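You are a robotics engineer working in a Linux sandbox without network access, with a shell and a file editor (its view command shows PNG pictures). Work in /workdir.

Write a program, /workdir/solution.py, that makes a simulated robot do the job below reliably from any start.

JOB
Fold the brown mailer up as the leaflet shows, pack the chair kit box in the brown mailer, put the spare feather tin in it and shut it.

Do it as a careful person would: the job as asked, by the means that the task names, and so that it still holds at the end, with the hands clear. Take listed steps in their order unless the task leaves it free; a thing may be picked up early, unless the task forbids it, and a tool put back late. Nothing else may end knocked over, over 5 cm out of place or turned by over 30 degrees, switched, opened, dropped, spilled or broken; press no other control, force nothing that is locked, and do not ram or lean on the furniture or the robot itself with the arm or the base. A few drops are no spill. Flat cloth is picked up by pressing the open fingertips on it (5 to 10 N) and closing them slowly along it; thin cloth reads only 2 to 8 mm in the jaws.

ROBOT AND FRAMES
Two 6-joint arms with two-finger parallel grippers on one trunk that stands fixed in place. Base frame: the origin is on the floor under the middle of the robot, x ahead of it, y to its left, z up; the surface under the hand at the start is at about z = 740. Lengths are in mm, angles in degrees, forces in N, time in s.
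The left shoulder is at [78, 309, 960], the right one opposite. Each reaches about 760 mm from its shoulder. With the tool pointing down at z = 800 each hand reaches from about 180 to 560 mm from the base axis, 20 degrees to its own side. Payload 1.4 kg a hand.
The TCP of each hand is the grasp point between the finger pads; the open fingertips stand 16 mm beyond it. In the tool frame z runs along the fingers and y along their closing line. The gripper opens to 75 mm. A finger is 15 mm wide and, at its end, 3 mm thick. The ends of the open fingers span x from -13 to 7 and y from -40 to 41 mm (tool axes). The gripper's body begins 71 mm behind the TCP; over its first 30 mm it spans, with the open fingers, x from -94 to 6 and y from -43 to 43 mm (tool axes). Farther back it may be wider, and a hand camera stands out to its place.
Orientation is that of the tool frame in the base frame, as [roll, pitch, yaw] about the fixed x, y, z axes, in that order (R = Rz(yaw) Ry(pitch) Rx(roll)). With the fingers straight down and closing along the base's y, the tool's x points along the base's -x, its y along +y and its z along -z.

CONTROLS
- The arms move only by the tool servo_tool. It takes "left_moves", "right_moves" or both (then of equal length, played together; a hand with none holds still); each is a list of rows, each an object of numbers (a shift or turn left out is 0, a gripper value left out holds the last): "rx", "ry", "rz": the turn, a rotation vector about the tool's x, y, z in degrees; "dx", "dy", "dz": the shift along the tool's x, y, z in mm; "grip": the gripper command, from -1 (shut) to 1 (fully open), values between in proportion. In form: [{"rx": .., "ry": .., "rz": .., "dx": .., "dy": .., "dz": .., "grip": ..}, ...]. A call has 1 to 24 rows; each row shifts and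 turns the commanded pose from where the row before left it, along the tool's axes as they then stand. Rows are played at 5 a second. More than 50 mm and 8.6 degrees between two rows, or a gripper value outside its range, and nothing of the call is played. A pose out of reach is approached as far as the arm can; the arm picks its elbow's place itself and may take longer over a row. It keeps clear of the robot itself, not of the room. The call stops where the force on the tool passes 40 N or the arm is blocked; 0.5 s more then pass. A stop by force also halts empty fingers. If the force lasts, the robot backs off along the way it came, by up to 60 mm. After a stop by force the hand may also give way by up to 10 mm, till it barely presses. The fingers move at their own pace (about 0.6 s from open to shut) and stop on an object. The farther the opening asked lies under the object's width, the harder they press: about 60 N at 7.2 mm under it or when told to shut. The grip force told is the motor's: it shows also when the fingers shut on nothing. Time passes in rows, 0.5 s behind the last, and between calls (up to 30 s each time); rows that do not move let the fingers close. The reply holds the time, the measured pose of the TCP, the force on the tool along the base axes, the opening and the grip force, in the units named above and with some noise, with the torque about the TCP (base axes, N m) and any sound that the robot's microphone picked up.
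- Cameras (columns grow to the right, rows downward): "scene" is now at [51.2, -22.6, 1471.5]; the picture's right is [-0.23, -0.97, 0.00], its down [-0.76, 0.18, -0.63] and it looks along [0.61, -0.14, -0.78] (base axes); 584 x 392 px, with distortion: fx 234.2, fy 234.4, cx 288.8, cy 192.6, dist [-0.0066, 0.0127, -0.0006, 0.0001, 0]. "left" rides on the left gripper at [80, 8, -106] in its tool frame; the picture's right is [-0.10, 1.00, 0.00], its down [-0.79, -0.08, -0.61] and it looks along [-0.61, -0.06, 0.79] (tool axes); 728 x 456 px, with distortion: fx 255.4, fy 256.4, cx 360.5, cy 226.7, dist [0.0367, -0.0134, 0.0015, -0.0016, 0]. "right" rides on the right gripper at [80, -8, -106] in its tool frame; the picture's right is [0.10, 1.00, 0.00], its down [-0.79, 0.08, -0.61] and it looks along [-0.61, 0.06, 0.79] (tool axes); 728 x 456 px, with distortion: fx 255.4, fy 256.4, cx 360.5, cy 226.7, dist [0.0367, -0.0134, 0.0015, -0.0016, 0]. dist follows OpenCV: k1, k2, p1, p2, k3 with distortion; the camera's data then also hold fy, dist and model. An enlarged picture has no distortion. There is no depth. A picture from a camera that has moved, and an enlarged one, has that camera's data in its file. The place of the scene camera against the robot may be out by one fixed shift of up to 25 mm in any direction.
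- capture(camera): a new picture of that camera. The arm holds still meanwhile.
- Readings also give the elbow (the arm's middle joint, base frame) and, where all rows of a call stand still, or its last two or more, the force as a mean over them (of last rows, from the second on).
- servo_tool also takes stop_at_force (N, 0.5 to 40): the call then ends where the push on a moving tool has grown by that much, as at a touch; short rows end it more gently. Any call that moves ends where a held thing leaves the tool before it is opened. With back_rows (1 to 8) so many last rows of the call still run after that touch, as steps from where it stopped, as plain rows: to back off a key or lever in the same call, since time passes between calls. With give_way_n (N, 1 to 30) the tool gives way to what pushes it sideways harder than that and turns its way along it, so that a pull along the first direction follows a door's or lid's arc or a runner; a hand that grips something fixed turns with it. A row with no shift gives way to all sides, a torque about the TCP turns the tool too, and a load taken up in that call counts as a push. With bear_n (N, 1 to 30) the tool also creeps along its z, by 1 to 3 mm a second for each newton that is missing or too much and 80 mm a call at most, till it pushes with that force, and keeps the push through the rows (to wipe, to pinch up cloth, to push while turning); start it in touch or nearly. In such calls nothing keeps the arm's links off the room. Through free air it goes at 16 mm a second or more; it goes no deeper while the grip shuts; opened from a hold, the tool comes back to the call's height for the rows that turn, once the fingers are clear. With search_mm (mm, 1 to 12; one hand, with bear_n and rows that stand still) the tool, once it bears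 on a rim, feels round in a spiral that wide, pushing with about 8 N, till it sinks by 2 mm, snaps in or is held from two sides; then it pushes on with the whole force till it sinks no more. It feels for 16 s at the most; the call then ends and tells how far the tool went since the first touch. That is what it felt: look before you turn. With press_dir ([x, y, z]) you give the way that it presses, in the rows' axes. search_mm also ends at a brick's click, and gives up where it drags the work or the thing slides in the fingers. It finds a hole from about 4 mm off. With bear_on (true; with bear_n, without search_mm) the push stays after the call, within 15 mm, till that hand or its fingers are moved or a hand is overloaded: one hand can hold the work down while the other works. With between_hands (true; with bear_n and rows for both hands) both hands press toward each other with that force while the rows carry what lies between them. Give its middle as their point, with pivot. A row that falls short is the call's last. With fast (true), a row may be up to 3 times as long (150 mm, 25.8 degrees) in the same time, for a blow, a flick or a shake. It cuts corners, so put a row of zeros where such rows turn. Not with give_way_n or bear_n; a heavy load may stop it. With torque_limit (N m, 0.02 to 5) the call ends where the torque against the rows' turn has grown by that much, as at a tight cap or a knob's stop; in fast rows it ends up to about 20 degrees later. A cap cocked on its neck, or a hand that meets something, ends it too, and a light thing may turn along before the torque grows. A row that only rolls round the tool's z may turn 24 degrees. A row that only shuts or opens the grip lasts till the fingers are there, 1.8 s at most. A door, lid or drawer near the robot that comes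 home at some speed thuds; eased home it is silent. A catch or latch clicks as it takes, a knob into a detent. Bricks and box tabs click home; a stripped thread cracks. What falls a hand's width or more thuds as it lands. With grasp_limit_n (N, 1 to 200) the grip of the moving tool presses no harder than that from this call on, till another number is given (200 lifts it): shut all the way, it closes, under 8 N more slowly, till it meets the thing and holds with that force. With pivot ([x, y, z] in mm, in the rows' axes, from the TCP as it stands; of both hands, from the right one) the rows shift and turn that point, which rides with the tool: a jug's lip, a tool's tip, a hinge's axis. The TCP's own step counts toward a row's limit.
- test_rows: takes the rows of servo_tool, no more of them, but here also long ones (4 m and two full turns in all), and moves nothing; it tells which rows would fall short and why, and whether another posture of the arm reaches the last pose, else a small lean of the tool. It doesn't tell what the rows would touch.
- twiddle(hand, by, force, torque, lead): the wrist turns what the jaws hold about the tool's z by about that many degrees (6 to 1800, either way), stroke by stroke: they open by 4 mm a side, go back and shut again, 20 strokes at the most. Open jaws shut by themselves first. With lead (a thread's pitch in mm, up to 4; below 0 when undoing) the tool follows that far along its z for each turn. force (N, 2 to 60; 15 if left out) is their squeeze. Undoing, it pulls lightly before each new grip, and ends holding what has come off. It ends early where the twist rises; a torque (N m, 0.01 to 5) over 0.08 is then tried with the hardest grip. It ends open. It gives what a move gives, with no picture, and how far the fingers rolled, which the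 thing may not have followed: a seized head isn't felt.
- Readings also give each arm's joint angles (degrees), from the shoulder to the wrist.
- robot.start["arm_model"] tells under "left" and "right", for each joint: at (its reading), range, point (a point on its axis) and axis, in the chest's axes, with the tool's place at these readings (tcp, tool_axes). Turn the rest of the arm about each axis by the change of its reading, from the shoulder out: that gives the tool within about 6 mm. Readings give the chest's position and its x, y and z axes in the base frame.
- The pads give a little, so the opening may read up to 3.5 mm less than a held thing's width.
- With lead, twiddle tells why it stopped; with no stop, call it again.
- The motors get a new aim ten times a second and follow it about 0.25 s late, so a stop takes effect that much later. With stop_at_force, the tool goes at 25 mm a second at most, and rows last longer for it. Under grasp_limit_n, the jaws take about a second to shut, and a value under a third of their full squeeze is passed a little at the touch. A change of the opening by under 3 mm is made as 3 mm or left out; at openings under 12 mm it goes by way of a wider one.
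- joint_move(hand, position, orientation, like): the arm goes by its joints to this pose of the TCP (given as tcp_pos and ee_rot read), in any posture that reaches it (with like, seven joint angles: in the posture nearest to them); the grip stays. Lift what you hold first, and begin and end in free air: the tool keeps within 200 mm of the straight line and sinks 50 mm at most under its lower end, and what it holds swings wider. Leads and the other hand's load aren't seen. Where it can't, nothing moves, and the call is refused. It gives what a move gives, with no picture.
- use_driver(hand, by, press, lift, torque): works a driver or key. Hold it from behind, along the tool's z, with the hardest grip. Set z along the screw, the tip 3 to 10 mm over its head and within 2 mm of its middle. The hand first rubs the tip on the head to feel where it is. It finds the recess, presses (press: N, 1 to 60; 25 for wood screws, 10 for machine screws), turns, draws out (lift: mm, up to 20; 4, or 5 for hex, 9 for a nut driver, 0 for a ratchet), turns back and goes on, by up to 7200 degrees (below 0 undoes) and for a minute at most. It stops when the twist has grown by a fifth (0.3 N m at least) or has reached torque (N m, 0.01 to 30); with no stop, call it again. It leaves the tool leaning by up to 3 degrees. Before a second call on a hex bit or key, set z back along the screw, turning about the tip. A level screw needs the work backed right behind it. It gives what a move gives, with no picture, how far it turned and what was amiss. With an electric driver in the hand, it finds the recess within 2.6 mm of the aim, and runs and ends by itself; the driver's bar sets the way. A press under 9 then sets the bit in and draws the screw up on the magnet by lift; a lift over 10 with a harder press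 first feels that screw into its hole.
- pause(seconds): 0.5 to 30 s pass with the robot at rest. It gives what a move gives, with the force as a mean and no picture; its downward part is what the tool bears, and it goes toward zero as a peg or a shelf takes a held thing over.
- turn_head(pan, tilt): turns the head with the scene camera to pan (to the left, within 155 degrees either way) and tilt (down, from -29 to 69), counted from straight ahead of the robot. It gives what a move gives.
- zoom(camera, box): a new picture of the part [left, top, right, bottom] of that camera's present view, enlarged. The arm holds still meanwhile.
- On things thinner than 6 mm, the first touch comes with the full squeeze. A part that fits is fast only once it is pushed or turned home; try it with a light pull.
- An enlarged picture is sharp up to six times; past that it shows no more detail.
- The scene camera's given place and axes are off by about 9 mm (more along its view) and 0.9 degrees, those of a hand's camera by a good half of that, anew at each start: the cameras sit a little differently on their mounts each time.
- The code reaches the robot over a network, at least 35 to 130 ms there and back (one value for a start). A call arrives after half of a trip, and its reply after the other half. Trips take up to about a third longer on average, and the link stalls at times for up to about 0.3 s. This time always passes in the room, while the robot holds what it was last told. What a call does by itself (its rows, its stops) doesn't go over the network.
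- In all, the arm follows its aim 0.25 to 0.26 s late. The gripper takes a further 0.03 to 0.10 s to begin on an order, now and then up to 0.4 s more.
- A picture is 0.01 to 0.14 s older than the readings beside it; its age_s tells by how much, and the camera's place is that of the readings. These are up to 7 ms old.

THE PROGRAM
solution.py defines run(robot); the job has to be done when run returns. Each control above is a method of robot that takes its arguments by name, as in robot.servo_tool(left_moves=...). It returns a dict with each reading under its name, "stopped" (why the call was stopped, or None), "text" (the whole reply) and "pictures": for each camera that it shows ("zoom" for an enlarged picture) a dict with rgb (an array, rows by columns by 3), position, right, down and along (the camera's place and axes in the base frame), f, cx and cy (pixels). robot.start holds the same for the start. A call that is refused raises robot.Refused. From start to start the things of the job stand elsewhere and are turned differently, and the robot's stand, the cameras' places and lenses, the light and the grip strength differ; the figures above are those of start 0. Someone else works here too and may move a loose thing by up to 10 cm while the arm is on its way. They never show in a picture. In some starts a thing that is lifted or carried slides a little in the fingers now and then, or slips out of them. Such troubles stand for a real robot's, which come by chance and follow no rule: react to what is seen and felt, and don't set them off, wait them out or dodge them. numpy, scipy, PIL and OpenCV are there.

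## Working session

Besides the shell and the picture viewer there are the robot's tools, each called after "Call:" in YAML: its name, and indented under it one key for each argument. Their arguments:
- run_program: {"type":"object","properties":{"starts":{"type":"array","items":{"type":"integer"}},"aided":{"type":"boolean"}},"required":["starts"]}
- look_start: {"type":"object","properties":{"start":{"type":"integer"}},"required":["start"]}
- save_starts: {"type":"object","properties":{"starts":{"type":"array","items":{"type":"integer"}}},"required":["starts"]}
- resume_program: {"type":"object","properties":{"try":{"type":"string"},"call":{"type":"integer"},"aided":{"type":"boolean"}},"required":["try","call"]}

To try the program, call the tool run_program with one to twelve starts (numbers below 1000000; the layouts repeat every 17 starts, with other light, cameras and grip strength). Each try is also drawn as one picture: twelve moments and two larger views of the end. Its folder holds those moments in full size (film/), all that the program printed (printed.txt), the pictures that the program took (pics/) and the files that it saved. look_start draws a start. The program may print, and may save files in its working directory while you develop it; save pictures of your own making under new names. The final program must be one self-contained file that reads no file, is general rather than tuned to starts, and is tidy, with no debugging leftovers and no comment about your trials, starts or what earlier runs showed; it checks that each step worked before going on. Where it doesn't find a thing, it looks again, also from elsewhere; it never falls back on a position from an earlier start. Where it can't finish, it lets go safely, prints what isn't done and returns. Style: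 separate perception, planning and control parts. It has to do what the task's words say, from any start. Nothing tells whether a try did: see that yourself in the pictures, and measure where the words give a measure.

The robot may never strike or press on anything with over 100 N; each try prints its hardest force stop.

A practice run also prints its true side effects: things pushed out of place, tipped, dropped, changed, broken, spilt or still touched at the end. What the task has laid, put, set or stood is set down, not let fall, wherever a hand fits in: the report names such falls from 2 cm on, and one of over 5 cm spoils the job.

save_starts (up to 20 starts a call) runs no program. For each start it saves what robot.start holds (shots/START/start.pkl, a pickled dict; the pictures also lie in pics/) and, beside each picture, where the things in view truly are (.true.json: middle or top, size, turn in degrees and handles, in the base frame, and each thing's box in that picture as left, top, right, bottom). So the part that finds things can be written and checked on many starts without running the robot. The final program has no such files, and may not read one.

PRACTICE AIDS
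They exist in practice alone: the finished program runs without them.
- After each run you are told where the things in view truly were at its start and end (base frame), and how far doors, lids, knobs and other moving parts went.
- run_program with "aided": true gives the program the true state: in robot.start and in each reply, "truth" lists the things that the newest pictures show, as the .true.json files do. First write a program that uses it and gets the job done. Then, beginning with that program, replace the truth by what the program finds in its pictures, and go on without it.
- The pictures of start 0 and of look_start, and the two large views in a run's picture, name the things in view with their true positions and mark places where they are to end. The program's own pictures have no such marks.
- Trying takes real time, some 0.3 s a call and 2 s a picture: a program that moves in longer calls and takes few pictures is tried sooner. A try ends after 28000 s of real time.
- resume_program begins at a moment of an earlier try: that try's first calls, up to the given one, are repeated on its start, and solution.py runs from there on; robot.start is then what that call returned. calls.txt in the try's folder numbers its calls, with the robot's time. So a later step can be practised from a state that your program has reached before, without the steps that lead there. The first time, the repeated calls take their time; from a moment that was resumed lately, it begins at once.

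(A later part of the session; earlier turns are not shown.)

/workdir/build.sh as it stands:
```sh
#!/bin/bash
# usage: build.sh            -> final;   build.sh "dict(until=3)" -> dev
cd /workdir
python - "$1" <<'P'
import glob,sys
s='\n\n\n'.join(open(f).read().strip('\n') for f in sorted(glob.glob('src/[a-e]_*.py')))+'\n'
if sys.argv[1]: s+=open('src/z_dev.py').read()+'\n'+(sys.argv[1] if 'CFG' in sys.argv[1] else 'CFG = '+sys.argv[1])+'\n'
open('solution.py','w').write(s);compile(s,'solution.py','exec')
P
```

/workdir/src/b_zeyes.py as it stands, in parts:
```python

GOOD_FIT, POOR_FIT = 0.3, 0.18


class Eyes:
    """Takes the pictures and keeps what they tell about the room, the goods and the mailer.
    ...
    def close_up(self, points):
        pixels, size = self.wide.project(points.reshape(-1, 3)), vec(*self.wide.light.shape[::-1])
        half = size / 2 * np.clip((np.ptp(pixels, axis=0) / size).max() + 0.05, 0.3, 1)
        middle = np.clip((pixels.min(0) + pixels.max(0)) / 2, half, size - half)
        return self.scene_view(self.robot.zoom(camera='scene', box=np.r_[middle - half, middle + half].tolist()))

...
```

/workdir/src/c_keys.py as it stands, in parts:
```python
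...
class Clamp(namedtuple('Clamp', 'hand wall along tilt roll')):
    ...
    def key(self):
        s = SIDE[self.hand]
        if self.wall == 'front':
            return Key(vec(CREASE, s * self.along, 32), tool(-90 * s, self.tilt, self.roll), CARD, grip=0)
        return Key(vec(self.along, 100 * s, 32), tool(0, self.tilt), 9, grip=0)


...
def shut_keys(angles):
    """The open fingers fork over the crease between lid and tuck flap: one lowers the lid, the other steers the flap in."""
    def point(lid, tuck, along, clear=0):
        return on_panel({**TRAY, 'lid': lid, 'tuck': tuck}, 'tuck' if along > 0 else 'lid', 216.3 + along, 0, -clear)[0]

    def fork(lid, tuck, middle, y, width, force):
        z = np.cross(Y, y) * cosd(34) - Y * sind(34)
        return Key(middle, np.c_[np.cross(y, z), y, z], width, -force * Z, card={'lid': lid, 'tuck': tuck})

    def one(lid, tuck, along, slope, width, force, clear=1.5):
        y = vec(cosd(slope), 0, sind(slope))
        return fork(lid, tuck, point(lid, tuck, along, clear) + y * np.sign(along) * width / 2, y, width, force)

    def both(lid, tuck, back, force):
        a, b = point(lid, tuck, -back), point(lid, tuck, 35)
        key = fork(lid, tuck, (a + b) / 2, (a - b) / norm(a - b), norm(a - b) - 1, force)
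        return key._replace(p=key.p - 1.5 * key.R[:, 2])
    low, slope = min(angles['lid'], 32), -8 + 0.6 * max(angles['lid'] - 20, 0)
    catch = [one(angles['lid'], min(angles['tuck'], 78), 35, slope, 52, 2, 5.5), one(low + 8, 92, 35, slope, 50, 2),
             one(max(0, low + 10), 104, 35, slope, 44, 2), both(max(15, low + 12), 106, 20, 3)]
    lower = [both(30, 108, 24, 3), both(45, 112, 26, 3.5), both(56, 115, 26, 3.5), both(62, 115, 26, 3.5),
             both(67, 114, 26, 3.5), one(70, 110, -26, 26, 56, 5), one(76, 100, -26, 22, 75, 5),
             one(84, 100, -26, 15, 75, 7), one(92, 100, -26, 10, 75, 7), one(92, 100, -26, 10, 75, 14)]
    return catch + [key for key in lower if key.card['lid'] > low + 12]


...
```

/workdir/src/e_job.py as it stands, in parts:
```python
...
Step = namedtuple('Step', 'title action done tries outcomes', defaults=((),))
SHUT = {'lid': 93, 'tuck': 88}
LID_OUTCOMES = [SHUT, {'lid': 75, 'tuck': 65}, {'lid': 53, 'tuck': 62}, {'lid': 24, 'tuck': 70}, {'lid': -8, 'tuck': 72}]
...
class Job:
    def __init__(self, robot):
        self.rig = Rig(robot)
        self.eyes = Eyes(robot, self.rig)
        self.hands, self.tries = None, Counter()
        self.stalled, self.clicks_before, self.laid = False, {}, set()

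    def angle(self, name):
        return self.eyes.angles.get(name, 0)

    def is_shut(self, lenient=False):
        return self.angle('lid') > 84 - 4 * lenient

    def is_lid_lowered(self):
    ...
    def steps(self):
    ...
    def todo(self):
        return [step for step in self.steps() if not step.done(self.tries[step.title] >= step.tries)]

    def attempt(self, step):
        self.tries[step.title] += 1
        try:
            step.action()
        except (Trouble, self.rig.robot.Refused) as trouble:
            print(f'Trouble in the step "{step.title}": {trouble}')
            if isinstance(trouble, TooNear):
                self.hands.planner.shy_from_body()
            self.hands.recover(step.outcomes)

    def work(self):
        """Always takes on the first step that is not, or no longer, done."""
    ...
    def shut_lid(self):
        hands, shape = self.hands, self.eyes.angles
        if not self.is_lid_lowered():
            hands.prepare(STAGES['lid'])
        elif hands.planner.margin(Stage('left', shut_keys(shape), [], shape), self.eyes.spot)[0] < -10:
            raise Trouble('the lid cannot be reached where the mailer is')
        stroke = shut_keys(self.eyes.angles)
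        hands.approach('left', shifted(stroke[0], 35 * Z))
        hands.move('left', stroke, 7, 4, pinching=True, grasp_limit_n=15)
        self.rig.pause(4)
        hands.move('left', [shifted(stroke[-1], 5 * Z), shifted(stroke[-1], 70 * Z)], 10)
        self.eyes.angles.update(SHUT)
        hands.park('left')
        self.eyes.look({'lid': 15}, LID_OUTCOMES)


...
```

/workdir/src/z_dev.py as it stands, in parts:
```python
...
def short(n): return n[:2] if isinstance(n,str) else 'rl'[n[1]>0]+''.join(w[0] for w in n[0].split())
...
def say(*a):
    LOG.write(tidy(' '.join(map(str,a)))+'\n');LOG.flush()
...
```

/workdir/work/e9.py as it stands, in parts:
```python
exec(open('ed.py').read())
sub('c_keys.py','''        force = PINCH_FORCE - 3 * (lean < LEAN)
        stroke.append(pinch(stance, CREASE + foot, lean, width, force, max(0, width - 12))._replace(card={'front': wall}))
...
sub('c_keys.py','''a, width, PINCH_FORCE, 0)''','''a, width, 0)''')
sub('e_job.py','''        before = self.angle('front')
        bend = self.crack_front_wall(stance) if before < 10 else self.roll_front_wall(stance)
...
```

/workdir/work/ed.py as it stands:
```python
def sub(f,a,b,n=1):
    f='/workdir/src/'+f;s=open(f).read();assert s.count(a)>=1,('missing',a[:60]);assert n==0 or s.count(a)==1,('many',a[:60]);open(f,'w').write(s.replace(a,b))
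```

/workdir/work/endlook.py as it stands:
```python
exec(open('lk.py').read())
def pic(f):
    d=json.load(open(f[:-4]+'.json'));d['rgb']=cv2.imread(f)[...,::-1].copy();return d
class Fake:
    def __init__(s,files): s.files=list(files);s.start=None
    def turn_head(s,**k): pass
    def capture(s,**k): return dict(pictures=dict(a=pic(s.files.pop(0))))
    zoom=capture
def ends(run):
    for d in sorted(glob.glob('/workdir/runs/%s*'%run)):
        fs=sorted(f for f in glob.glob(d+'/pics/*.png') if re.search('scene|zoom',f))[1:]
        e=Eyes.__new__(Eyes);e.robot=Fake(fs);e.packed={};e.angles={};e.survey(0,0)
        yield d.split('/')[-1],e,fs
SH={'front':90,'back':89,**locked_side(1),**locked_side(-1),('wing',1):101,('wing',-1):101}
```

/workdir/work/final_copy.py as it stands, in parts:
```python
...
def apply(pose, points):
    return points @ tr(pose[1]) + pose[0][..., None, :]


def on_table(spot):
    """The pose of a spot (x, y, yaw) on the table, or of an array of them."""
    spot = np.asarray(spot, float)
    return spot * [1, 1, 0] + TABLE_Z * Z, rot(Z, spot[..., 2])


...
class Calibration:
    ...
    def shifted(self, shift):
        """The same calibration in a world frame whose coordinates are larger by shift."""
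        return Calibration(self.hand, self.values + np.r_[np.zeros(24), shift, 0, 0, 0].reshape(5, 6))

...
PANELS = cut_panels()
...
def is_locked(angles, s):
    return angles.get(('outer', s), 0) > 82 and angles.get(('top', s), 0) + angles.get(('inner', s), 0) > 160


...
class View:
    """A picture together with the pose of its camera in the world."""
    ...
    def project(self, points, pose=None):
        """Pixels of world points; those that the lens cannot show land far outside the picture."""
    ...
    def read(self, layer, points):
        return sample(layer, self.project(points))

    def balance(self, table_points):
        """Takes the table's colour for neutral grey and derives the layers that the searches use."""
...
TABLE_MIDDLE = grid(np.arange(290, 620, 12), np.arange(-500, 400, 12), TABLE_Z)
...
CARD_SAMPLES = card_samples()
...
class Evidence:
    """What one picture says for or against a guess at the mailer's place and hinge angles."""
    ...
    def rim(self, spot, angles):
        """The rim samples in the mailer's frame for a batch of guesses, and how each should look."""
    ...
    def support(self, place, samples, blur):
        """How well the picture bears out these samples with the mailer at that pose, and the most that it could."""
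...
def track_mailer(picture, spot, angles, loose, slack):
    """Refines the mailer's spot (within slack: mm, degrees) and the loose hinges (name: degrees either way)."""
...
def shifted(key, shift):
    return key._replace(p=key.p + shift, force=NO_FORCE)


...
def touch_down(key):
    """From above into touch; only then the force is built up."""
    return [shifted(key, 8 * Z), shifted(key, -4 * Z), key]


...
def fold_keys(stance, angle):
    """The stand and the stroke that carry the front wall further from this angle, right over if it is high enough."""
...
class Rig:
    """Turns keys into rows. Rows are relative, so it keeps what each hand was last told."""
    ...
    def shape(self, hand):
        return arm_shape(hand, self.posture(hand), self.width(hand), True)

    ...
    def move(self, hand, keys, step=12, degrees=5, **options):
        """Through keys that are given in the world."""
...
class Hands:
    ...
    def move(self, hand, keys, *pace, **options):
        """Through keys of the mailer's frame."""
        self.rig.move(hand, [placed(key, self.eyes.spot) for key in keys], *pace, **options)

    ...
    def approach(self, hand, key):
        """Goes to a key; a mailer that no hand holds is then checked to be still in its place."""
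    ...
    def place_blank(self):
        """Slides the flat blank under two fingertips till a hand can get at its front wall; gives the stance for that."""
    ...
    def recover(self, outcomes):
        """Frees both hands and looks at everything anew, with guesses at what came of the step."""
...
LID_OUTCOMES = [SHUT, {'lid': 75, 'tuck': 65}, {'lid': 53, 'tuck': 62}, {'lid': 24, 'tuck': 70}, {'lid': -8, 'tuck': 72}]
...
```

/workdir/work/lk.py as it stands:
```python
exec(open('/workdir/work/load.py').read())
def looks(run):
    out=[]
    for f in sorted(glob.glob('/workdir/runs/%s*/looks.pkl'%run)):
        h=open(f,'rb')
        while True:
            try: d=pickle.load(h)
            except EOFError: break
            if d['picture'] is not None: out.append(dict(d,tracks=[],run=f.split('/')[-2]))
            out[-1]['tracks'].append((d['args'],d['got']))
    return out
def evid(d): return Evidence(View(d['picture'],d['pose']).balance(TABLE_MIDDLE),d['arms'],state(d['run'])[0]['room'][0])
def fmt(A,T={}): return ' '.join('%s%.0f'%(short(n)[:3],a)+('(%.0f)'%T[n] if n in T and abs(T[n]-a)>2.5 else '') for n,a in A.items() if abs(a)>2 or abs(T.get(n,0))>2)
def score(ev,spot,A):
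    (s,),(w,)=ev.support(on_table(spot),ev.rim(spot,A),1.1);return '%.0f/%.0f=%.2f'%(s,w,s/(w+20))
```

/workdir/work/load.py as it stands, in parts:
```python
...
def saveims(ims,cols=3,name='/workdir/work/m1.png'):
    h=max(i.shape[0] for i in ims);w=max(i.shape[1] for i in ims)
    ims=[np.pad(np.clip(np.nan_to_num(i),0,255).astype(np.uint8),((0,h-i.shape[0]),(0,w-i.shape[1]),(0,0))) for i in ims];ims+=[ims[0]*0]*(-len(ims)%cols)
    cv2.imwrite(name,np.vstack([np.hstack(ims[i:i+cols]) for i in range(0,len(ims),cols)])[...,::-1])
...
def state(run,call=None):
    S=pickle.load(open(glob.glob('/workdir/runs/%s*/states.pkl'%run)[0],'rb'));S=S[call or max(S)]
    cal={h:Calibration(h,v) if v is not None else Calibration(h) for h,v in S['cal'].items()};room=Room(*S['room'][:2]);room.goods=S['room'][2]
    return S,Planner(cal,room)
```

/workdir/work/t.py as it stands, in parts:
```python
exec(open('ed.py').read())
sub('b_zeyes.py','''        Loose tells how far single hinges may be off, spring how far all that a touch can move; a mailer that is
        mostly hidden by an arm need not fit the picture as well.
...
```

```bash
cd /workdir/work; cat > t2.py <<'E'
exec(open('endlook.py').read())
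D=pickle.load(open('ends130.pkl','rb'));ims=[]
def marks(ev,spot,A,k=2):
    s=ev.rim(spot,A);im=cv2.resize(ev.view.rgb,None,fx=k,fy=k,interpolation=cv2.INTER_CUBIC);px=ev.view.project(apply(on_table(spot),s[0][0]));names=list(PANELS);tot={}
    for i in np.flatnonzero(s[3][0]>0):
        sc,m=ev.support(on_table(spot),[a[0,i:i+1] for a in s],1.1);c=(0,255,0) if sc>0.1 else (255,0,0) if sc<-0.05 else (255,255,0)
        cv2.circle(im,tuple(int(round((x+.5)*k)) for x in px[i]),1,c,-1);t=tot.setdefault(short(names[CARD_SAMPLES[0][i]]),np.zeros(2));t+=sc,m
    print({n:'%.0f/%.0f'%tuple(t) for n,t in tot.items()});lo=np.maximum((px.min(0)*k-25).astype(int),0);hi=(px.max(0)*k+25).astype(int);return im[lo[1]:hi[1],lo[0]:hi[0]]
for i in (0,2):
    name,p,pose,table,spot=D[i];ev=Evidence(View(p,pose).balance(TABLE_MIDDLE),[],table);print(p['f'],p['rgb'].shape)
    ims.append(marks(ev,spot,{**SH,'lid':91.5,'tuck':88},3))
saveims(ims,1)
print([(d[0][-3:],d[1]['f']) for d in D])
E
timeout 500 python t2.py
```

```text
875.0 (391, 584, 3)
{'base': '10/36', 'front': '17/55', 'back': '-12/28', 'lid': '24/44', 'tuck': '0/8', 'lfe': '2/8', 'lo': '7/39', 'lt': '9/22', 'li': '6/13', 'lw': '7/12', 'rfe': '4/7', 'rbe': '-1/1', 'ro': '13/28', 'rt': '7/13', 'ri': '3/13', 'rw': '4/11'}
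1008.6 (391, 584, 3)
{'base': '2/36', 'front': '-4/55', 'back': '-22/28', 'lid': '14/44', 'tuck': '-1/8', 'lfe': '1/8', 'lo': '6/39', 'lt': '5/22', 'li': '6/13', 'lw': '5/12', 'rfe': '3/7', 'rbe': '-0/1', 'ro': '7/28', 'rt': '5/13', 'ri': '-1/13', 'rw': '2/11'}
[('170', 875.0), ('171', 834.2), ('172', 1008.6), ('173', 831.0), ('174', 926.5), ('175', 981.5), ('176', 753.0), ('177', 790.6), ('178', 996.1), ('179', 957.3), ('180', 767.6), ('181', 822.9)]
```

View /workdir/work/m1.png

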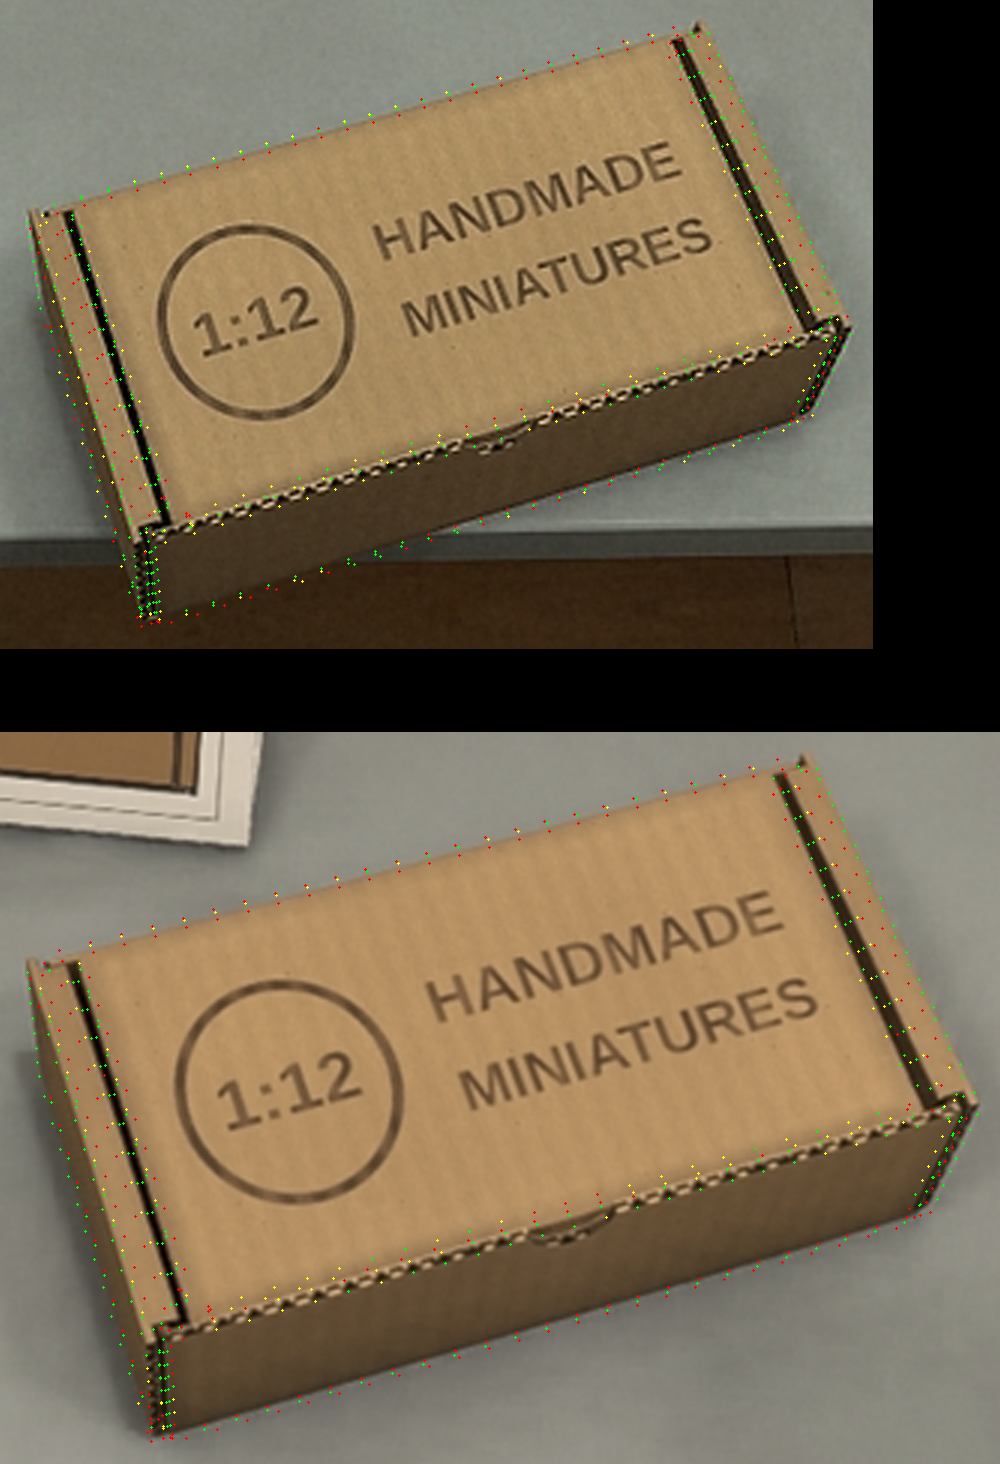

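```bash
cd /workdir/work; cat > t3.py <<'E'
exec(open('endlook.py').read())
D=pickle.load(open('ends130.pkl','rb'))
def down(p,f):
    k=min(1,f/p['f']);h,w=p['rgb'].shape[:2];W,H=round(w*k),round(h*k)
    return dict(p,rgb=cv2.resize(p['rgb'],(W,H),interpolation=cv2.INTER_AREA),f=p['f']*W/w,fy=p['f']*H/h,cx=(p['cx']+.5)*W/w-.5,cy=(p['cy']+.5)*H/h-.5)
if __name__=='__main__':
  for f in (2000,750,600):
    for sh in ({'lid':93,'tuck':88},{'back':91.2,'lid':91.5,'tuck':88}):
        o=[]
        for name,p,pose,table,spot in D:
            ev=Evidence(View(down(p,f),pose).balance(TABLE_MIDDLE),[],table)
            t=track_mailer(ev,spot,{**SH,**sh},{'lid':15},(8,3));o.append('%.2f li%.0f'%(t.fit,t.angles['lid']))
        print(f,sh.get('back'),' | '.join(o),flush=True)
E
timeout 500 python t3.py; cat > t4.py <<'E'
exec(open('lk.py').read())
import collections
B=collections.defaultdict(list)
for d in looks('129_'):
    (args,got)=max(d['tracks'],key=lambda t:t[1][0]);A=got[3]
    st='shut' if A.get('lid',0)>70 else 'wings' if A.get(('wing',1),0)>60 else 'tray' if is_locked(A,1) else 'right' if is_locked(A,-1) else 'back' if A.get('back',0)>60 else 'flat'
    B[st,int(d['picture']['f']//100)].append(got[1])
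for k in sorted(B): print(k,len(B[k]),'%.2f %.2f'%(np.min(B[k]),np.median(B[k])))
E
timeout 500 python t4.py
```

```text
2000 None 0.27 li94 | 0.25 li88 | 0.10 li94 | 0.24 li90 | 0.11 li95 | 0.13 li95 | 0.24 li88 | 0.24 li88 | 0.17 li94 | 0.10 li94 | 0.29 li90 | 0.22 li90
2000 91.2 0.39 li89 | 0.38 li89 | 0.29 li89 | 0.39 li89 | 0.36 li86 | 0.32 li89 | 0.37 li88 | 0.37 li88 | 0.33 li88 | 0.32 li87 | 0.39 li87 | 0.37 li87
750 None 0.32 li88 | 0.29 li88 | 0.28 li90 | 0.29 li88 | 0.25 li88 | 0.25 li93 | 0.23 li88 | 0.26 li88 | 0.29 li88 | 0.25 li88 | 0.30 li87 | 0.27 li88
750 91.2 0.42 li89 | 0.40 li88 | 0.41 li88 | 0.41 li88 | 0.38 li88 | 0.41 li89 | 0.36 li87 | 0.39 li87 | 0.41 li87 | 0.39 li87 | 0.41 li87 | 0.46 li86
600 None 0.42 li88 | 0.39 li88 | 0.38 li90 | 0.38 li88 | 0.35 li88 | 0.40 li88 | 0.33 li88 | 0.34 li88 | 0.40 li88 | 0.34 li88 | 0.38 li88 | 0.38 li88
600 91.2 0.50 li89 | 0.46 li88 | 0.47 li87 | 0.51 li85 | 0.45 li88 | 0.49 li88 | 0.46 li85 | 0.46 li86 | 0.46 li88 | 0.47 li85 | 0.45 li87 | 0.49 li86
('back', 6) 4 0.55 0.60
('back', 7) 113 0.36 0.58
('back', 8) 5 0.56 0.59
('flat', 6) 51 0.43 0.68
('flat', 7) 196 0.36 0.65
('flat', 8) 11 0.60 0.63
('right', 7) 99 0.40 0.54
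('right', 8) 38 0.48 0.54
('right', 9) 7 0.47 0.57
('shut', 2) 19 0.29 0.38
('shut', 7) 19 0.25 0.26
('shut', 8) 9 0.23 0.26
('shut', 9) 3 0.23 0.23
('tray', 7) 75 0.38 0.49
('tray', 8) 33 0.41 0.48
('tray', 9) 4 0.38 0.44
('wings', 7) 56 0.42 0.47
('wings', 8) 21 0.40 0.45
('wings', 9) 7 0.42 0.46
```

```bash
cd /workdir/work; cat ed.py; grep -n "look\|TROUBLE\|STEP" ../runs/126_start147/dev.txt | sed -n '/STEP 15/,$p' | cut -c1-200 | head -20; ls -d ../runs/12[78]*; grep -h "look\|STEP" ../runs/12[78]*/dev.txt | cut -c1-190 | head -20
```

```text
def sub(f,a,b,n=1):
    f='/workdir/src/'+f;s=open(f).read();assert s.count(a)>=1,('missing',a[:60]);assert n==0 or s.count(a)==1,('many',a[:60]);open(f,'w').write(s.replace(a,b))
448:STEP 15 shut the lid call 423 t=1029.6 real 1849 {'kit': array([-3.3, -24 , -90.9]), 'tin': array([-1.6, 54.1, -32.9])}
453: look 428 0.42:163 [354 -69 18] e[-1.9 -0.9 -0.3] fr90? ba85? li-17? tu68? lfe90? lbe90? lo90? lt90? li90? lw102? rfe90 rbe90? ro90? rt90 ri90? rw101?
455: look 431 0.43:162 [354 -69 18] e[-1.9 -0.9 -0.3] fr90? ba85(89) li-17(-25) tu68(72) lfe90? lbe90 lo90 lt90(94) li90(86) lw102 rfe90? rbe90 ro90? rt90 ri90 rw101
465: look 442 -0.78:-224/-0.79:-215/-0.89:-229/0.01:3/0.12:28/0.09:24/0.28:71/0.01:2/0.12:29/0.11:26/0.29:74 [354 -69 18] e[-32 -33.8 21.7] fr90 ba85 li91 tu88 lfe90 lbe90 lo90 lt90 li90 lw90 rfe90 rb
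466:TROUBLE 442 the mailer does not look as expected ['look', 'look']
467: look 445 -0.74:-172/-0.75:-174/-0.75:-173/-0.74:-172/0.01:4/0.18:42/0.39:98/0.39:96/0.18:42 [386 -37 -4] e[-0.7 -1.5 -0.1] fr90 ba86 li28 tu72 lfe90 lbe90 lo90 lt90 li90 lw86 rfe90 rbe90 ro90 rt9
468: look 446 0.42:109/0.42:106/0.30:74/0.18:49 [386 -37 -4] e[-0.7 -1.5 -0.1] fr90 ba87 li27 tu71 lfe90 lbe90 lo90 lt90 li90 lw87 rfe90 rbe90 ro90 rt90 ri90 rw95
469:STEP 13 fold the left wing in call 447 t=1076.8 real 1982 {'kit': array([-3.3, -24 , -90.9]), 'tin': array([-1.6, 54.1, -32.9])}
473: look 450 0.41:76 [386 -37 -4] e[-0.7 -1.5 -0.1] fr90 ba87 li27(23) tu71(74) lfe90 lbe90? lo90? lt90 li90(87) lw87(100) rfe90? rbe90? ro90 rt90 ri90 rw95(100)
479: look 454 0.34:59 [402 -40 -3] e[-2.3 -0.5 0.5] fr90 ba88 li32(27) tu71 lfe90 lbe90? lo90? lt90 li90 lw87(100) rfe90? rbe90? ro90 rt90(95) ri90(84) rw95(100)
484: look 456 0.35:76 [349 -69 15] e[-2.3 -1.1 -0 ] fr90 ba90 li27 tu71 lfe90 lbe90? lo90? lt90 li90 lw87(100) rfe90? rbe90? ro90 rt90(95) ri90(84) rw95(100)
492: look 459 0.38:103 [348 -80 15] e[-1.1 -1.3 0.5] fr90? ba91? li20? tu64? lfe90? lbe90? lo90? lt90? li90? lw86? rfe90? rbe90? ro90 rt90(95) ri90(84) rw95(100)
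496: look 464 0.23:56/0.08:20/0.31:74 [345 -54 13] e[-1.9 -2 0.2] fr90 ba89 li26 tu64(67) lfe90 lbe90? lo90? lt90 li90 lw86(100) rfe90? rbe90? ro90 rt90(95) ri90(84) rw95(100)
497:TROUBLE 464 the mailer has moved ['prepare', 'g', 'take', 'approach']
501: look 466 0.37:102/0.36:96/0.37:98/0.41:102 [345 -43 13] e[-1.7 -1.6 0.2] fr90 ba89 li26 tu111(67) lfe90 lbe90? lo90? lt90 li90 lw99 rfe90? rbe90? ro90 rt90(95) ri90(84) rw93(100)
503: look 468 0.38:106/0.37:98/0.38:103/0.38:104 [345 -43 13] e[-1.7 -1.6 -0.1] fr90 ba89 li26 tu111 lfe90 lbe90 lo90 lt90 li90 lw99 rfe90 rbe90 ro90 rt90 ri90 rw95
504:STEP 15 shut the lid call 469 t=1154.4 real 2086 {'kit': array([-3.3, -24 , -90.9]), 'tin': array([-1.6, 54.1, -32.9])}
506: look 471 0.35:88 [345 -43 13] e[-1.7 -1.6 -0.1] fr90 ba89 li26 tu111(67) lfe90 lbe90 lo90 lt90 li90 lw99 rfe90? rbe90? ro90? rt90(95) ri90? rw95(100)
516: look 478 0.19:54/0.31:86/0.31:73 [354 -47 12] e[-0.7 -0.9 0.6] fr90 ba92 li53 tu88 lfe90 lbe90 lo90 lt90 li90 lw90 rfe90 rbe90 ro90 rt90 ri90 rw90
517:STEP 15 shut the lid call 478 t=1190.1 real 2131 {'kit': array([-3.3, -24 , -90.9]), 'tin': array([-1.6, 54.1, -32.9])}
../runs/127_start147
../runs/128_start147
 look 448 0.42:108 [386 -37 -4] e[-0.7 -1.5 -0.1] fr90 ba89 li27 tu71 lfe90 lbe90 lo90 lt90 li90 lw87 rfe90 rbe90 ro90 rt90 ri90 rw95
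STEP 15 shut the lid call 448 t=None real 1462 {'kit': array([-3.3, -24 , -90.9]), 'tin': array([-1.6, 54.1, -32.9])}
 look 450 0.39:93 [386 -37 -4] e[-0.7 -1.5 -0.1] fr90 ba89 li25 tu71(74) lfe90 lbe90 lo90 lt90 li90(87) lw87(100) rfe90? rbe90? ro90? rt90 ri90? rw95(100)
 look 460 0.21:62/0.21:51/0.21:51/0.10:23/-0.01:-14/0.44:124/0.22:64/0.21:51/0.21:51/0.09:22/-0.01:-15/0.43:122/0.22:64/0.20:50/0.20:51/0.11:25/-0.01:-13 [387 -35 -2] e[-2.1 -0.3 0.6] fr90 b
 look 479 0.19:55/0.38:98/0.40:107/0.34:86/0.01:-13 [354 -47 12] e[-0.7 -0.9 0.6] fr90 ba89 li52 tu62 lfe90 lbe90 lo90 lt90 li90 lw90 rfe90 rbe90 ro90 rt90 ri90 rw90
STEP 15 shut the lid call 479 t=None real 141 {'kit': array([-3.3, -24 , -90.9]), 'tin': array([-1.6, 54.1, -32.9])}
 look 481 0.41:52 [354 -47 12] e[0.1 -0.9 0.6] fr90 ba89? li58(53) tu62(59) lfe90 lbe90? lo90 lt90 li90 lw90(100) rfe90? rbe90? ro90 rt90(95) ri90(85) rw90?
 look 491 0.09:20/0.18:47/0.19:55/0.16:33/-0.14:-52/0.10:30/0.07:16/0.15:36/0.16:43/0.12:18/-0.14:-52/0.09:28/0.10:24/0.17:44/0.19:51/0.15:32/-0.13:-50 [366 -53 12] e[-3.7 -1.9 -0.1] fr90 ba
STEP 15 shut the lid call 491 t=1219.3 real 206 {'kit': array([-3.3, -24 , -90.9]), 'tin': array([-1.6, 54.1, -32.9])}
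 look 493 0.41:51 [368 -53 12] e[-1.5 -1.1 0.5] fr90 ba89? li58(54) tu62(59) lfe90 lbe90? lo90 lt90 li90 lw90(98) rfe90? rbe90? ro90 rt90(95) ri90? rw90?
 look 503 0.11:28/0.19:52/0.20:59/-0.02:-10/-0.13:-50/0.11:35/0.13:34/0.20:51/0.20:59/0.19:44/-0.19:-66/0.12:37/0.13:32/0.21:54/0.17:46/0.19:44/-0.12:-46 [379 -57 14] e[-3.3 -1.5 -0.3] fr90 
STEP 15 shut the lid call 503 t=1254.5 real 270 {'kit': array([-3.3, -24 , -90.9]), 'tin': array([-1.6, 54.1, -32.9])}
 look 505 0.39:49 [381 -56 14] e[-0.9 -0.7 0 ] fr90 ba89? li58(54) tu62(59) lfe90 lbe90? lo90 lt90 li90 lw90(95) rfe90? rbe90? ro90 rt90? ri90? rw90?
 look 515 0.16:42/0.26:75/0.27:82/0.25:61/-0.12:-49/0.15:49/0.17:45/0.28:80/0.29:79/0.25:63/-0.12:-51/0.13:41/0.17:45/0.29:82/0.29:88/0.26:67/-0.16:-61 [393 -61 15] e[-3.7 -1.9 -0.1] fr90 ba
STEP 15 shut the lid call 515 t=1289.7 real 339 {'kit': array([-3.3, -24 , -90.9]), 'tin': array([-1.6, 54.1, -32.9])}
 look 517 0.36:53 [395 -61 15] e[-1.5 -1.9 -0.1] fr90 ba89 li58(54) tu62(59) lfe90 lbe90? lo90 lt90 li90 lw90 rfe90? rbe90? ro90 rt90? ri90? rw90?
 look 523 0.15:37/0.28:80/0.31:91/-0.04:-12/-0.15:-59 [401 -67 15] e[-2.5 -0.9 0.4] fr90 ba89 li57 tu62 lfe90 lbe90 lo90 lt90 li90 lw90 rfe90 rbe90 ro90 rt90 ri90 rw90
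```

```bash
cd /workdir/work; cat > t5.py <<'E'
src=open('t3.py').read().split("if __name__")[0];exec(src)
OUT=[{'back':91.2,'lid':91.5,'tuck':88}]+LID_OUTCOMES[1:]
def test(tag,ev,spot,base):
    ts=[track_mailer(ev,spot,{**base,**g},{'lid':15},(12,4)) for g in OUT];b=max(ts,key=lambda t:t.score)
    print(tag,'-> li%.0f'%b.angles['lid'],' '.join('%.2f:%.0f(%.0f)'%(x.fit,x.score,x.angles['lid']) for x in ts),flush=True)
for run,calls in (('126_start147',(445,446)),('127_',(456,460)),('128_',(479,491,503,515,523))):
    for d in looks(run):
        if d['picture']['f']>500 and any(0<=c-d['n']<5 for c in calls):
            ev=Evidence(View(down(d['picture'],750),d['pose']).balance(TABLE_MIDDLE),d['arms'],state(d['run'])[0]['room'][0])
            test('%s %d f%.0f true %s'%(run,d['n'],d['picture']['f'],d['ta'].get('lid')),ev,max(d['tracks'],key=lambda t:t[1][0])[1][2],SH)
for name,p,pose,table,spot in D: test(name,Evidence(View(down(p,750),pose).balance(TABLE_MIDDLE),[],table),spot,SH)
E
timeout 560 python t5.py
```

```text
126_start147 442 f848 true None -> li25 0.13:34(102) -0.01:-3(77) 0.11:27(57) 0.41:103(25) 0.41:90(24)
126_start147 443 f848 true None -> li28 -0.07:-18(93) -0.02:-5(67) -0.02:-6(65) 0.04:11(28) -0.18:-57(22)
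126_start147 445 f848 true None -> li25 0.13:33(102) -0.03:-7(77) 0.11:27(57) 0.40:101(25) 0.39:86(24)
126_start147 446 f848 true None -> li25 0.15:38(103) -0.00:-1(77) 0.12:32(57) 0.41:104(25) 0.40:88(24)
127_ 456 f848 true None -> li86 0.37:109(86) 0.25:62(63) 0.25:63(62) 0.15:36(44) 0.01:-3(12)
127_ 458 f848 true None -> li85 0.40:112(85) 0.25:62(63) 0.25:63(62) 0.15:38(44) 0.01:-3(12)
127_ 460 f848 true None -> li85 0.40:112(85) 0.26:64(63) 0.26:65(62) 0.15:39(44) 0.01:-3(12)
128_ 479 f848 true None -> li55 0.16:46(85) 0.19:47(55) 0.21:57(55) -0.07:-20(29) -0.19:-63(23)
128_ 487 f848 true None -> li56 0.23:57(67) 0.19:46(58) 0.23:64(56) 0.19:39(55) -0.15:-56(24)
128_ 489 f848 true None -> li67 0.22:53(67) 0.19:44(57) 0.20:51(57) 0.17:29(58) -0.15:-54(24)
128_ 491 f848 true None -> li67 0.22:55(67) 0.21:54(56) 0.20:52(57) 0.19:40(55) -0.14:-53(24)
128_ 499 f848 true None -> li74 0.25:69(74) 0.24:66(56) 0.23:67(56) 0.23:53(56) -0.12:-48(25)
128_ 501 f848 true None -> li56 0.24:65(75) 0.25:68(56) 0.24:70(56) 0.23:53(56) -0.21:-74(10)
128_ 503 f848 true None -> li56 0.24:65(76) 0.23:61(56) 0.24:68(56) 0.22:51(56) -0.21:-73(9)
128_ 511 f848 true None -> li56 0.25:74(80) 0.30:85(56) 0.31:90(56) 0.28:71(56) -0.10:-42(24)
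128_ 513 f848 true None -> li56 0.28:73(65) 0.33:94(56) 0.34:99(56) 0.30:77(56) -0.11:-46(26)
128_ 515 f848 true None -> li56 0.27:80(79) 0.32:90(56) 0.32:95(56) 0.30:75(56) -0.14:-55(17)
128_ 523 f848 true None -> li57 0.24:74(82) 0.32:92(56) 0.35:103(57) 0.20:48(53) -0.14:-56(26)
130_start170 -> li89 0.42:137(89) 0.28:87(90) 0.13:37(55) 0.14:29(54) -0.07:-34(24)
130_start171 -> li88 0.40:130(88) 0.20:62(90) 0.10:28(43) 0.10:26(41) -0.09:-39(24)
130_start172 -> li88 0.41:134(88) 0.24:75(90) 0.12:31(59) 0.01:2(32) -0.07:-36(25)
130_start173 -> li88 0.41:136(88) 0.22:68(90) 0.10:27(58) 0.01:1(31) -0.08:-38(24)
130_start174 -> li88 0.38:123(88) 0.19:59(89) 0.06:15(56) 0.02:6(32) -0.11:-46(24)
130_start175 -> li89 0.41:136(89) 0.22:68(90) 0.03:9(56) 0.02:6(32) -0.10:-41(24)
130_start176 -> li87 0.36:117(87) 0.18:56(88) 0.08:20(58) 0.01:3(29) -0.12:-49(24)
130_start177 -> li87 0.39:125(87) 0.19:57(89) 0.03:8(55) 0.04:5(43) -0.11:-43(23)
130_start178 -> li87 0.41:132(87) 0.23:70(90) 0.09:25(43) 0.09:23(43) 0.02:-12(28)
130_start179 -> li87 0.39:125(87) 0.19:59(88) 0.05:13(44) 0.05:8(44) -0.13:-50(24)
130_start180 -> li87 0.41:131(87) 0.23:69(90) 0.18:47(57) 0.15:31(54) 0.09:8(28)
130_start181 -> li86 0.46:144(86) 0.20:60(90) 0.06:17(43) 0.06:14(43) -0.08:-37(23)
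```

```bash
cd /workdir/work; cat > e1.py <<'E'
exec(open('ed.py').read())
sub('b_zeyes.py',"GOOD_FIT, POOR_FIT = 0.3, 0.18\n","GOOD_FIT, POOR_FIT = 0.3, 0.18\n# The focal length (pixels) of the closest view: in a closer one the model's edges would miss the card's by too many pixels.\nCLOSEST = 750\n")
sub('b_zeyes.py',"np.clip((np.ptp(pixels, axis=0) / size).max() + 0.05, 0.3, 1)","np.clip((np.ptp(pixels, axis=0) / size).max() + 0.05, self.wide.picture['f'] / CLOSEST, 1)")
sub('e_job.py',"SHUT = {'lid': 93, 'tuck': 88}","SHUT = {'back': 91.2, 'lid': 91.5, 'tuck': 88}")
sub('e_job.py',"""    def is_shut(self, lenient=False):
        return self.angle('lid') > 84 - 4 * lenient
""","""    def is_shut(self, lenient):
        \"\"\"A lid whose tuck flap has missed the box springs back much farther than this.\"\"\"
        return self.angle('lid') > 82 - 3 * lenient
""")
sub('e_job.py',"        self.hands, self.tries = None, Counter()\n","        self.hands, self.tries, self.under_way = None, Counter(), None\n")
sub('e_job.py',"""        return [step for step in self.steps() if not step.done(self.tries[step.title] >= step.tries)]
""","""        return [step for step in self.steps()
                if step.title == self.under_way or not step.done(self.tries[step.title] >= step.tries)]
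""")
sub('e_job.py',"""        self.tries[step.title] += 1
        try:""","""        \"\"\"The step stays under way, and so counts as not done, until a look has shown what came of it.\"\"\"
        self.tries[step.title] += 1
        self.under_way = step.title
        try:""")
sub('e_job.py',"""            self.hands.recover(step.outcomes)
""","""            self.hands.recover(step.outcomes)
        self.under_way = None
""")
sub('e_job.py',"""        self.eyes.angles.update(SHUT)
""","""        self.eyes.angles.update(lid=SHUT['lid'], tuck=SHUT['tuck'])
""")
sub('c_keys.py',"""    return catch + [key for key in lower if key.card['lid'] > low + 12]
""","""    return lower[-4:] if angles['lid'] > 70 else catch + [key for key in lower if key.card['lid'] > low + 12]
""")
E
python e1.py; grep -n "is_shut" ../src/*.py mock.py | cut -c1-140
```

```text
../src/e_job.py:28:    def is_shut(self, lenient):
../src/e_job.py:61:        return steps + [Step('shut the lid', self.shut_lid, self.is_shut, 5, LID_OUTCOMES)]
```

```bash
cd /workdir; cat > work/cfg1.txt <<'E'
def test(job):
    stance = job.hands.place_blank();old=Rig.play
    hand, (stand, stroke) = stance.hand, fold_keys(stance, job.angle('front'))
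    job.hands.approach(hand, shifted(stand, 70 * Z))
    def split(s,hand,aims,*a,**k):
        for i in range(0,len(aims),2): old(s,hand,aims[i:i+2],*a,**k);say(s.reading[hand+'_ft_torque'],s.reading[hand+'_gripper_force'],s.reading[hand+'_joint angles'])
    Rig.play=split
    try: job.hands.move(hand, touch_down(stand) + stroke, 8, 4.5, pinching=True, grasp_limit_n=10)
    except Trouble: say(job.rig.reading['text'][:900])
CFG = dict(resume=('129_start154',80),test=test)
E
./build.sh "$(cat work/cfg1.txt)"
```

```text
(no output)
```

Call:
resume_program:
  try: "129_start154"
  call: 80
  aided: true

```text
start 154: the program ran to its end; ended at 145 s after 14 calls; force stops 0; side effects: mailer is still touched; mailer front is still touched; picture: runs/131_start154/film.png
truly, at the start (base frame, mm): brown mailer middle [457.0, -191.0, 741.0], turned -156.0 degrees; chair kit box middle [481.0, 236.0, 751.0], turned 123.0 degrees; brown mailer inside top [458.0, -195.0, 743.0], turned -156.0 degrees; spare feather tin middle [430.0, 114.0, 749.0], turned -138.0 degrees; brown mailer right outer wall middle [332.0, -247.0, 741.0], turned to -0.0 degrees (shut 90.0, open 0.0); brown mailer right wall top middle [300.0, -261.0, 741.0], turned to -0.0 degrees (shut 90.0, open 0.0); brown mailer right front ear middle [311.0, -166.0, 741.0], turned to -0.0 degrees (shut 90.0, open 0.0); brown mailer right back ear middle [378.0, -317.0, 741.0], turned to 0.0 degrees (shut 90.0, open 0.0); brown mailer right inner wall middle [268.0, -276.0, 741.0], turned to -0.0 degrees (shut 90.0, open 0.0); brown mailer front wall middle [422.0, -115.0, 741.0], turned to 0.0 degrees (shut 90.0, open 0.0); brown mailer back wall middle [491.0, -268.0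, 741.0], turned to -0.0 degrees (shut 90.0, open 0.0); brown mailer right lid wing middle [419.0, -390.0, 741.0], turned to 0.0 degrees (shut 90.0, open 0.0); brown mailer lid middle [525.0, -343.0, 741.0], turned to -0.0 degrees (shut 90.0, open 0.0); brown mailer left front ear middle [535.0, -66.0, 741.0], turned to -0.0 degrees (shut 90.0, open 0.0); brown mailer left outer wall middle [581.0, -135.0, 741.0], turned to -0.0 degrees (shut 90.0, open 0.0); brown mailer left back ear middle [602.0, -216.0, 741.0], turned to 0.0 degrees (shut 90.0, open 0.0)
truly, at the end (base frame, mm): brown mailer middle [457.0, -192.0, 741.0], turned -156.0 degrees; chair kit box middle [481.0, 236.0, 751.0], turned 123.0 degrees; brown mailer inside top [459.0, -196.0, 743.0], turned -156.0 degrees; spare feather tin middle [430.0, 114.0, 749.0], turned -138.0 degrees; brown mailer front wall middle [431.0, -134.0, 771.0], turned to 68.1 degrees (shut 90.0, open 0.0); brown mailer right front ear middle [320.0, -185.0, 770.0], turned to 0.0 degrees (shut 90.0, open 0.0); brown mailer right outer wall middle [333.0, -248.0, 742.0], turned to 0.2 degrees (shut 90.0, open 0.0); brown mailer right wall top middle [301.0, -263.0, 742.0], turned to -0.0 degrees (shut 90.0, open 0.0); brown mailer right back ear middle [379.0, -318.0, 742.0], turned to 0.0 degrees (shut 90.0, open 0.0); brown mailer back wall middle [492.0, -269.0, 742.0], turned to 0.1 degrees (shut 90.0, open 0.0); brown mailer right inner wall middle [269.0, -277.0, 742.0], turned to -0.0 degrees (shut 90.0, open 0.0); brown mailer left front ear middle [544.0, -85.0, 770.0], turned to 0.0 degrees (shut 90.0, open 0.0); brown mailer left outer wall middle [582.0, -137.0, 742.0], turned to 0.2 degrees (shut 90.0,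 open 0.0); brown mailer left back ear middle [603.0, -218.0, 742.0], turned to 0.1 degrees (shut 90.0, open 0.0); brown mailer right lid wing middle [420.0, -391.0, 742.0], turned to 0.0 degrees (shut 90.0, open 0.0); brown mailer lid middle [525.0, -344.0, 742.0], turned to -0.1 degrees (shut 90.0, open 0.0)
truly, parts that move: brown mailer right outer wall turns from 90 (shut) to 0 (open) degrees: -0 at the start, -0 to 0.3 on the way, 0.2 at the end; brown mailer right wall top turns from 90 (shut) to 0 (open) degrees: -0 at the start, -0 to -0 on the way, -0 at the end; brown mailer right front ear turns from 90 (shut) to 0 (open) degrees: -0 at the start, -0 to -0 on the way, 0 at the end; brown mailer right back ear turns from 90 (shut) to 0 (open) degrees: 0 at the start, 0 to 0 on the way, 0 at the end; brown mailer right inner wall turns from 90 (shut) to 0 (open) degrees: -0 at the start, -0 to -0 on the way, -0 at the end; brown mailer front wall turns from 90 (shut) to 0 (open) degrees: 0 at the start, 0 to 68.1 on the way, 68.1 at the end; brown mailer back wall turns from 90 (shut) to 0 (open) degrees: -0 at the start, -0.1 to 0.1 on the way, 0.1 at the end; brown mailer right lid wing turns from 90 (shut) to 0 (open) degrees: 0 at the start, 0 to 0 on the way, 0 at the end
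```

```bash
cd /workdir; cat runs/131_start154/dev.txt | cut -c1-200 | paste -sd' ' | sed 's/ \. /\n/g' | sed 's/  */ /g'
```

```text
 stance 80 right -60 0 0 43 81 approach r 1 tip [-79 -62 74] lead [1 2 1] 0.4 F [-1 1 -1] w 75.0 look 82 0.61:137 [455 -190 -66] e[1.4 -0.6 -0.3] fr26 83 split r 2 tip [-80 -58 58] lead [1 -1 -3] 0.3 F [0 2 0] w 75.0 [-0.06, 0.03, -0.03] 0.0 [24.6, 35.8, 0.0, 96.6, 49.1, 86.2, 2.7] 84 split r 2 tip [-79 -59 36] lead [0 -1 -2] 0.4 F [-1 -1 1] w 75.0 [0.02, 0.0, -0.06] 0.0 [24.6, 38.3, 0.0, 98.2, 45.1, 86.2, 2.6] 85 split r 2 tip [-79 -60 16] lead [1 -0 -3] 0.2 F [-1 1 1] w 75.0 [-0.05, 0.0, 0.01] 0.1 [24.6, 40.7, 0.0, 99.4, 41.7, 86.2, 2.8] 86 split r 2 tip [-79 -59 5] lead [1 -1 -4] 0.3 F [0 -2 4] w 75.0 [-0.04, -0.05, 0.05] 0.1 [24.7, 42.2, 0.0, 99.6, 39.8, 86.2, 2.8] 87 split r 2 tip [-79 -59 4] lead [-1 -11 -18] 2.1 F [-1 5 11] w 75.0 [-0.45, -0.16, 0.07] 0.1 [24.6, 42.2, 0.0, 99.8, 39.6, 86.2, 2.8] 88 split r 2 tip [-79 -59 3] lead [-2 -21 -33] 4.1 F [-0 1 19] w 75.0 [-0.53, -0.31, 0.12] 0.1 [24.8, 42.3, 0.0, 99.8, 39.6, 86.5, 2.9] 89 split r 2 tip [-76 -60 3] lead [3 -22 -34] 3.6 F [-2 -0 18] w 69.0 [-0.58, -0.45, 0.11] 10.2 [24.6, 42.7, 0.0, 99.2, 40.2, 87.0, 2.6] 90 split r 2 tip [-75 -59 6] lead [8 -22 -36] 3.9 F [-3 -2 18] w 68.5 [-0.54, -0.56, 0.04] 6.3 [22.2, 42.2, 0.0, 99.7, 40.1, 82.4, 0.4] 91 split r 2 tip [-74 -59 11] lead [13 -20 -39] 4.4 F [-2 -0 19] w 63.0 [-0.45, -0.43, 0.12] 6.2 [17.7, 43.1, 0.0, 98.3, 42.2, 72.6, -4.4] 92 split r 2 tip [-71 -59 15] lead [17 -17 -43] 5.2 F [-2 -0 18] w 59.8 [-0.48, -0.31, 0.16] 6.7 [13.6, 45.1, 0.0, 96.2, 45.0, 63.8, -9.1] 93 split r 2 tip [-69 -59 19] lead [21 -14 -48] 6.7 F [-2 1 18] w 57.5 [-0.42, -0.33, 0.15] 10.1 [9.6, 48.8, 0.0, 92.5, 49.8, 55.2, -14.6] 94 split r 2 tip [-65 -59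 23] lead [24 -11 -54] 8.9 F [-2 -1 18] w 57.0 [-0.33, -0.46, 0.19] 8.2 [5.9, 53.7, 0.0, 87.5, 56.4, 46.9, -21.0]
```

```bash
cd /workdir; cat > work/cfg1.txt <<'E'
def test(job):
    stance = job.hands.place_blank()
    hand, (stand, stroke) = stance.hand, fold_keys(stance, job.angle('front'))
    job.hands.approach(hand, shifted(stand, 70 * Z))
    try: job.hands.move(hand, touch_down(stand) + stroke, 8, 4.5, pinching=True, grasp_limit_n=10)
    except Trouble: say(job.rig.reading['text'][:900])
CFG = dict(resume=('129_start154',80),test=test)
E
./build.sh "$(cat work/cfg1.txt)"
```

```text
(no output)
```

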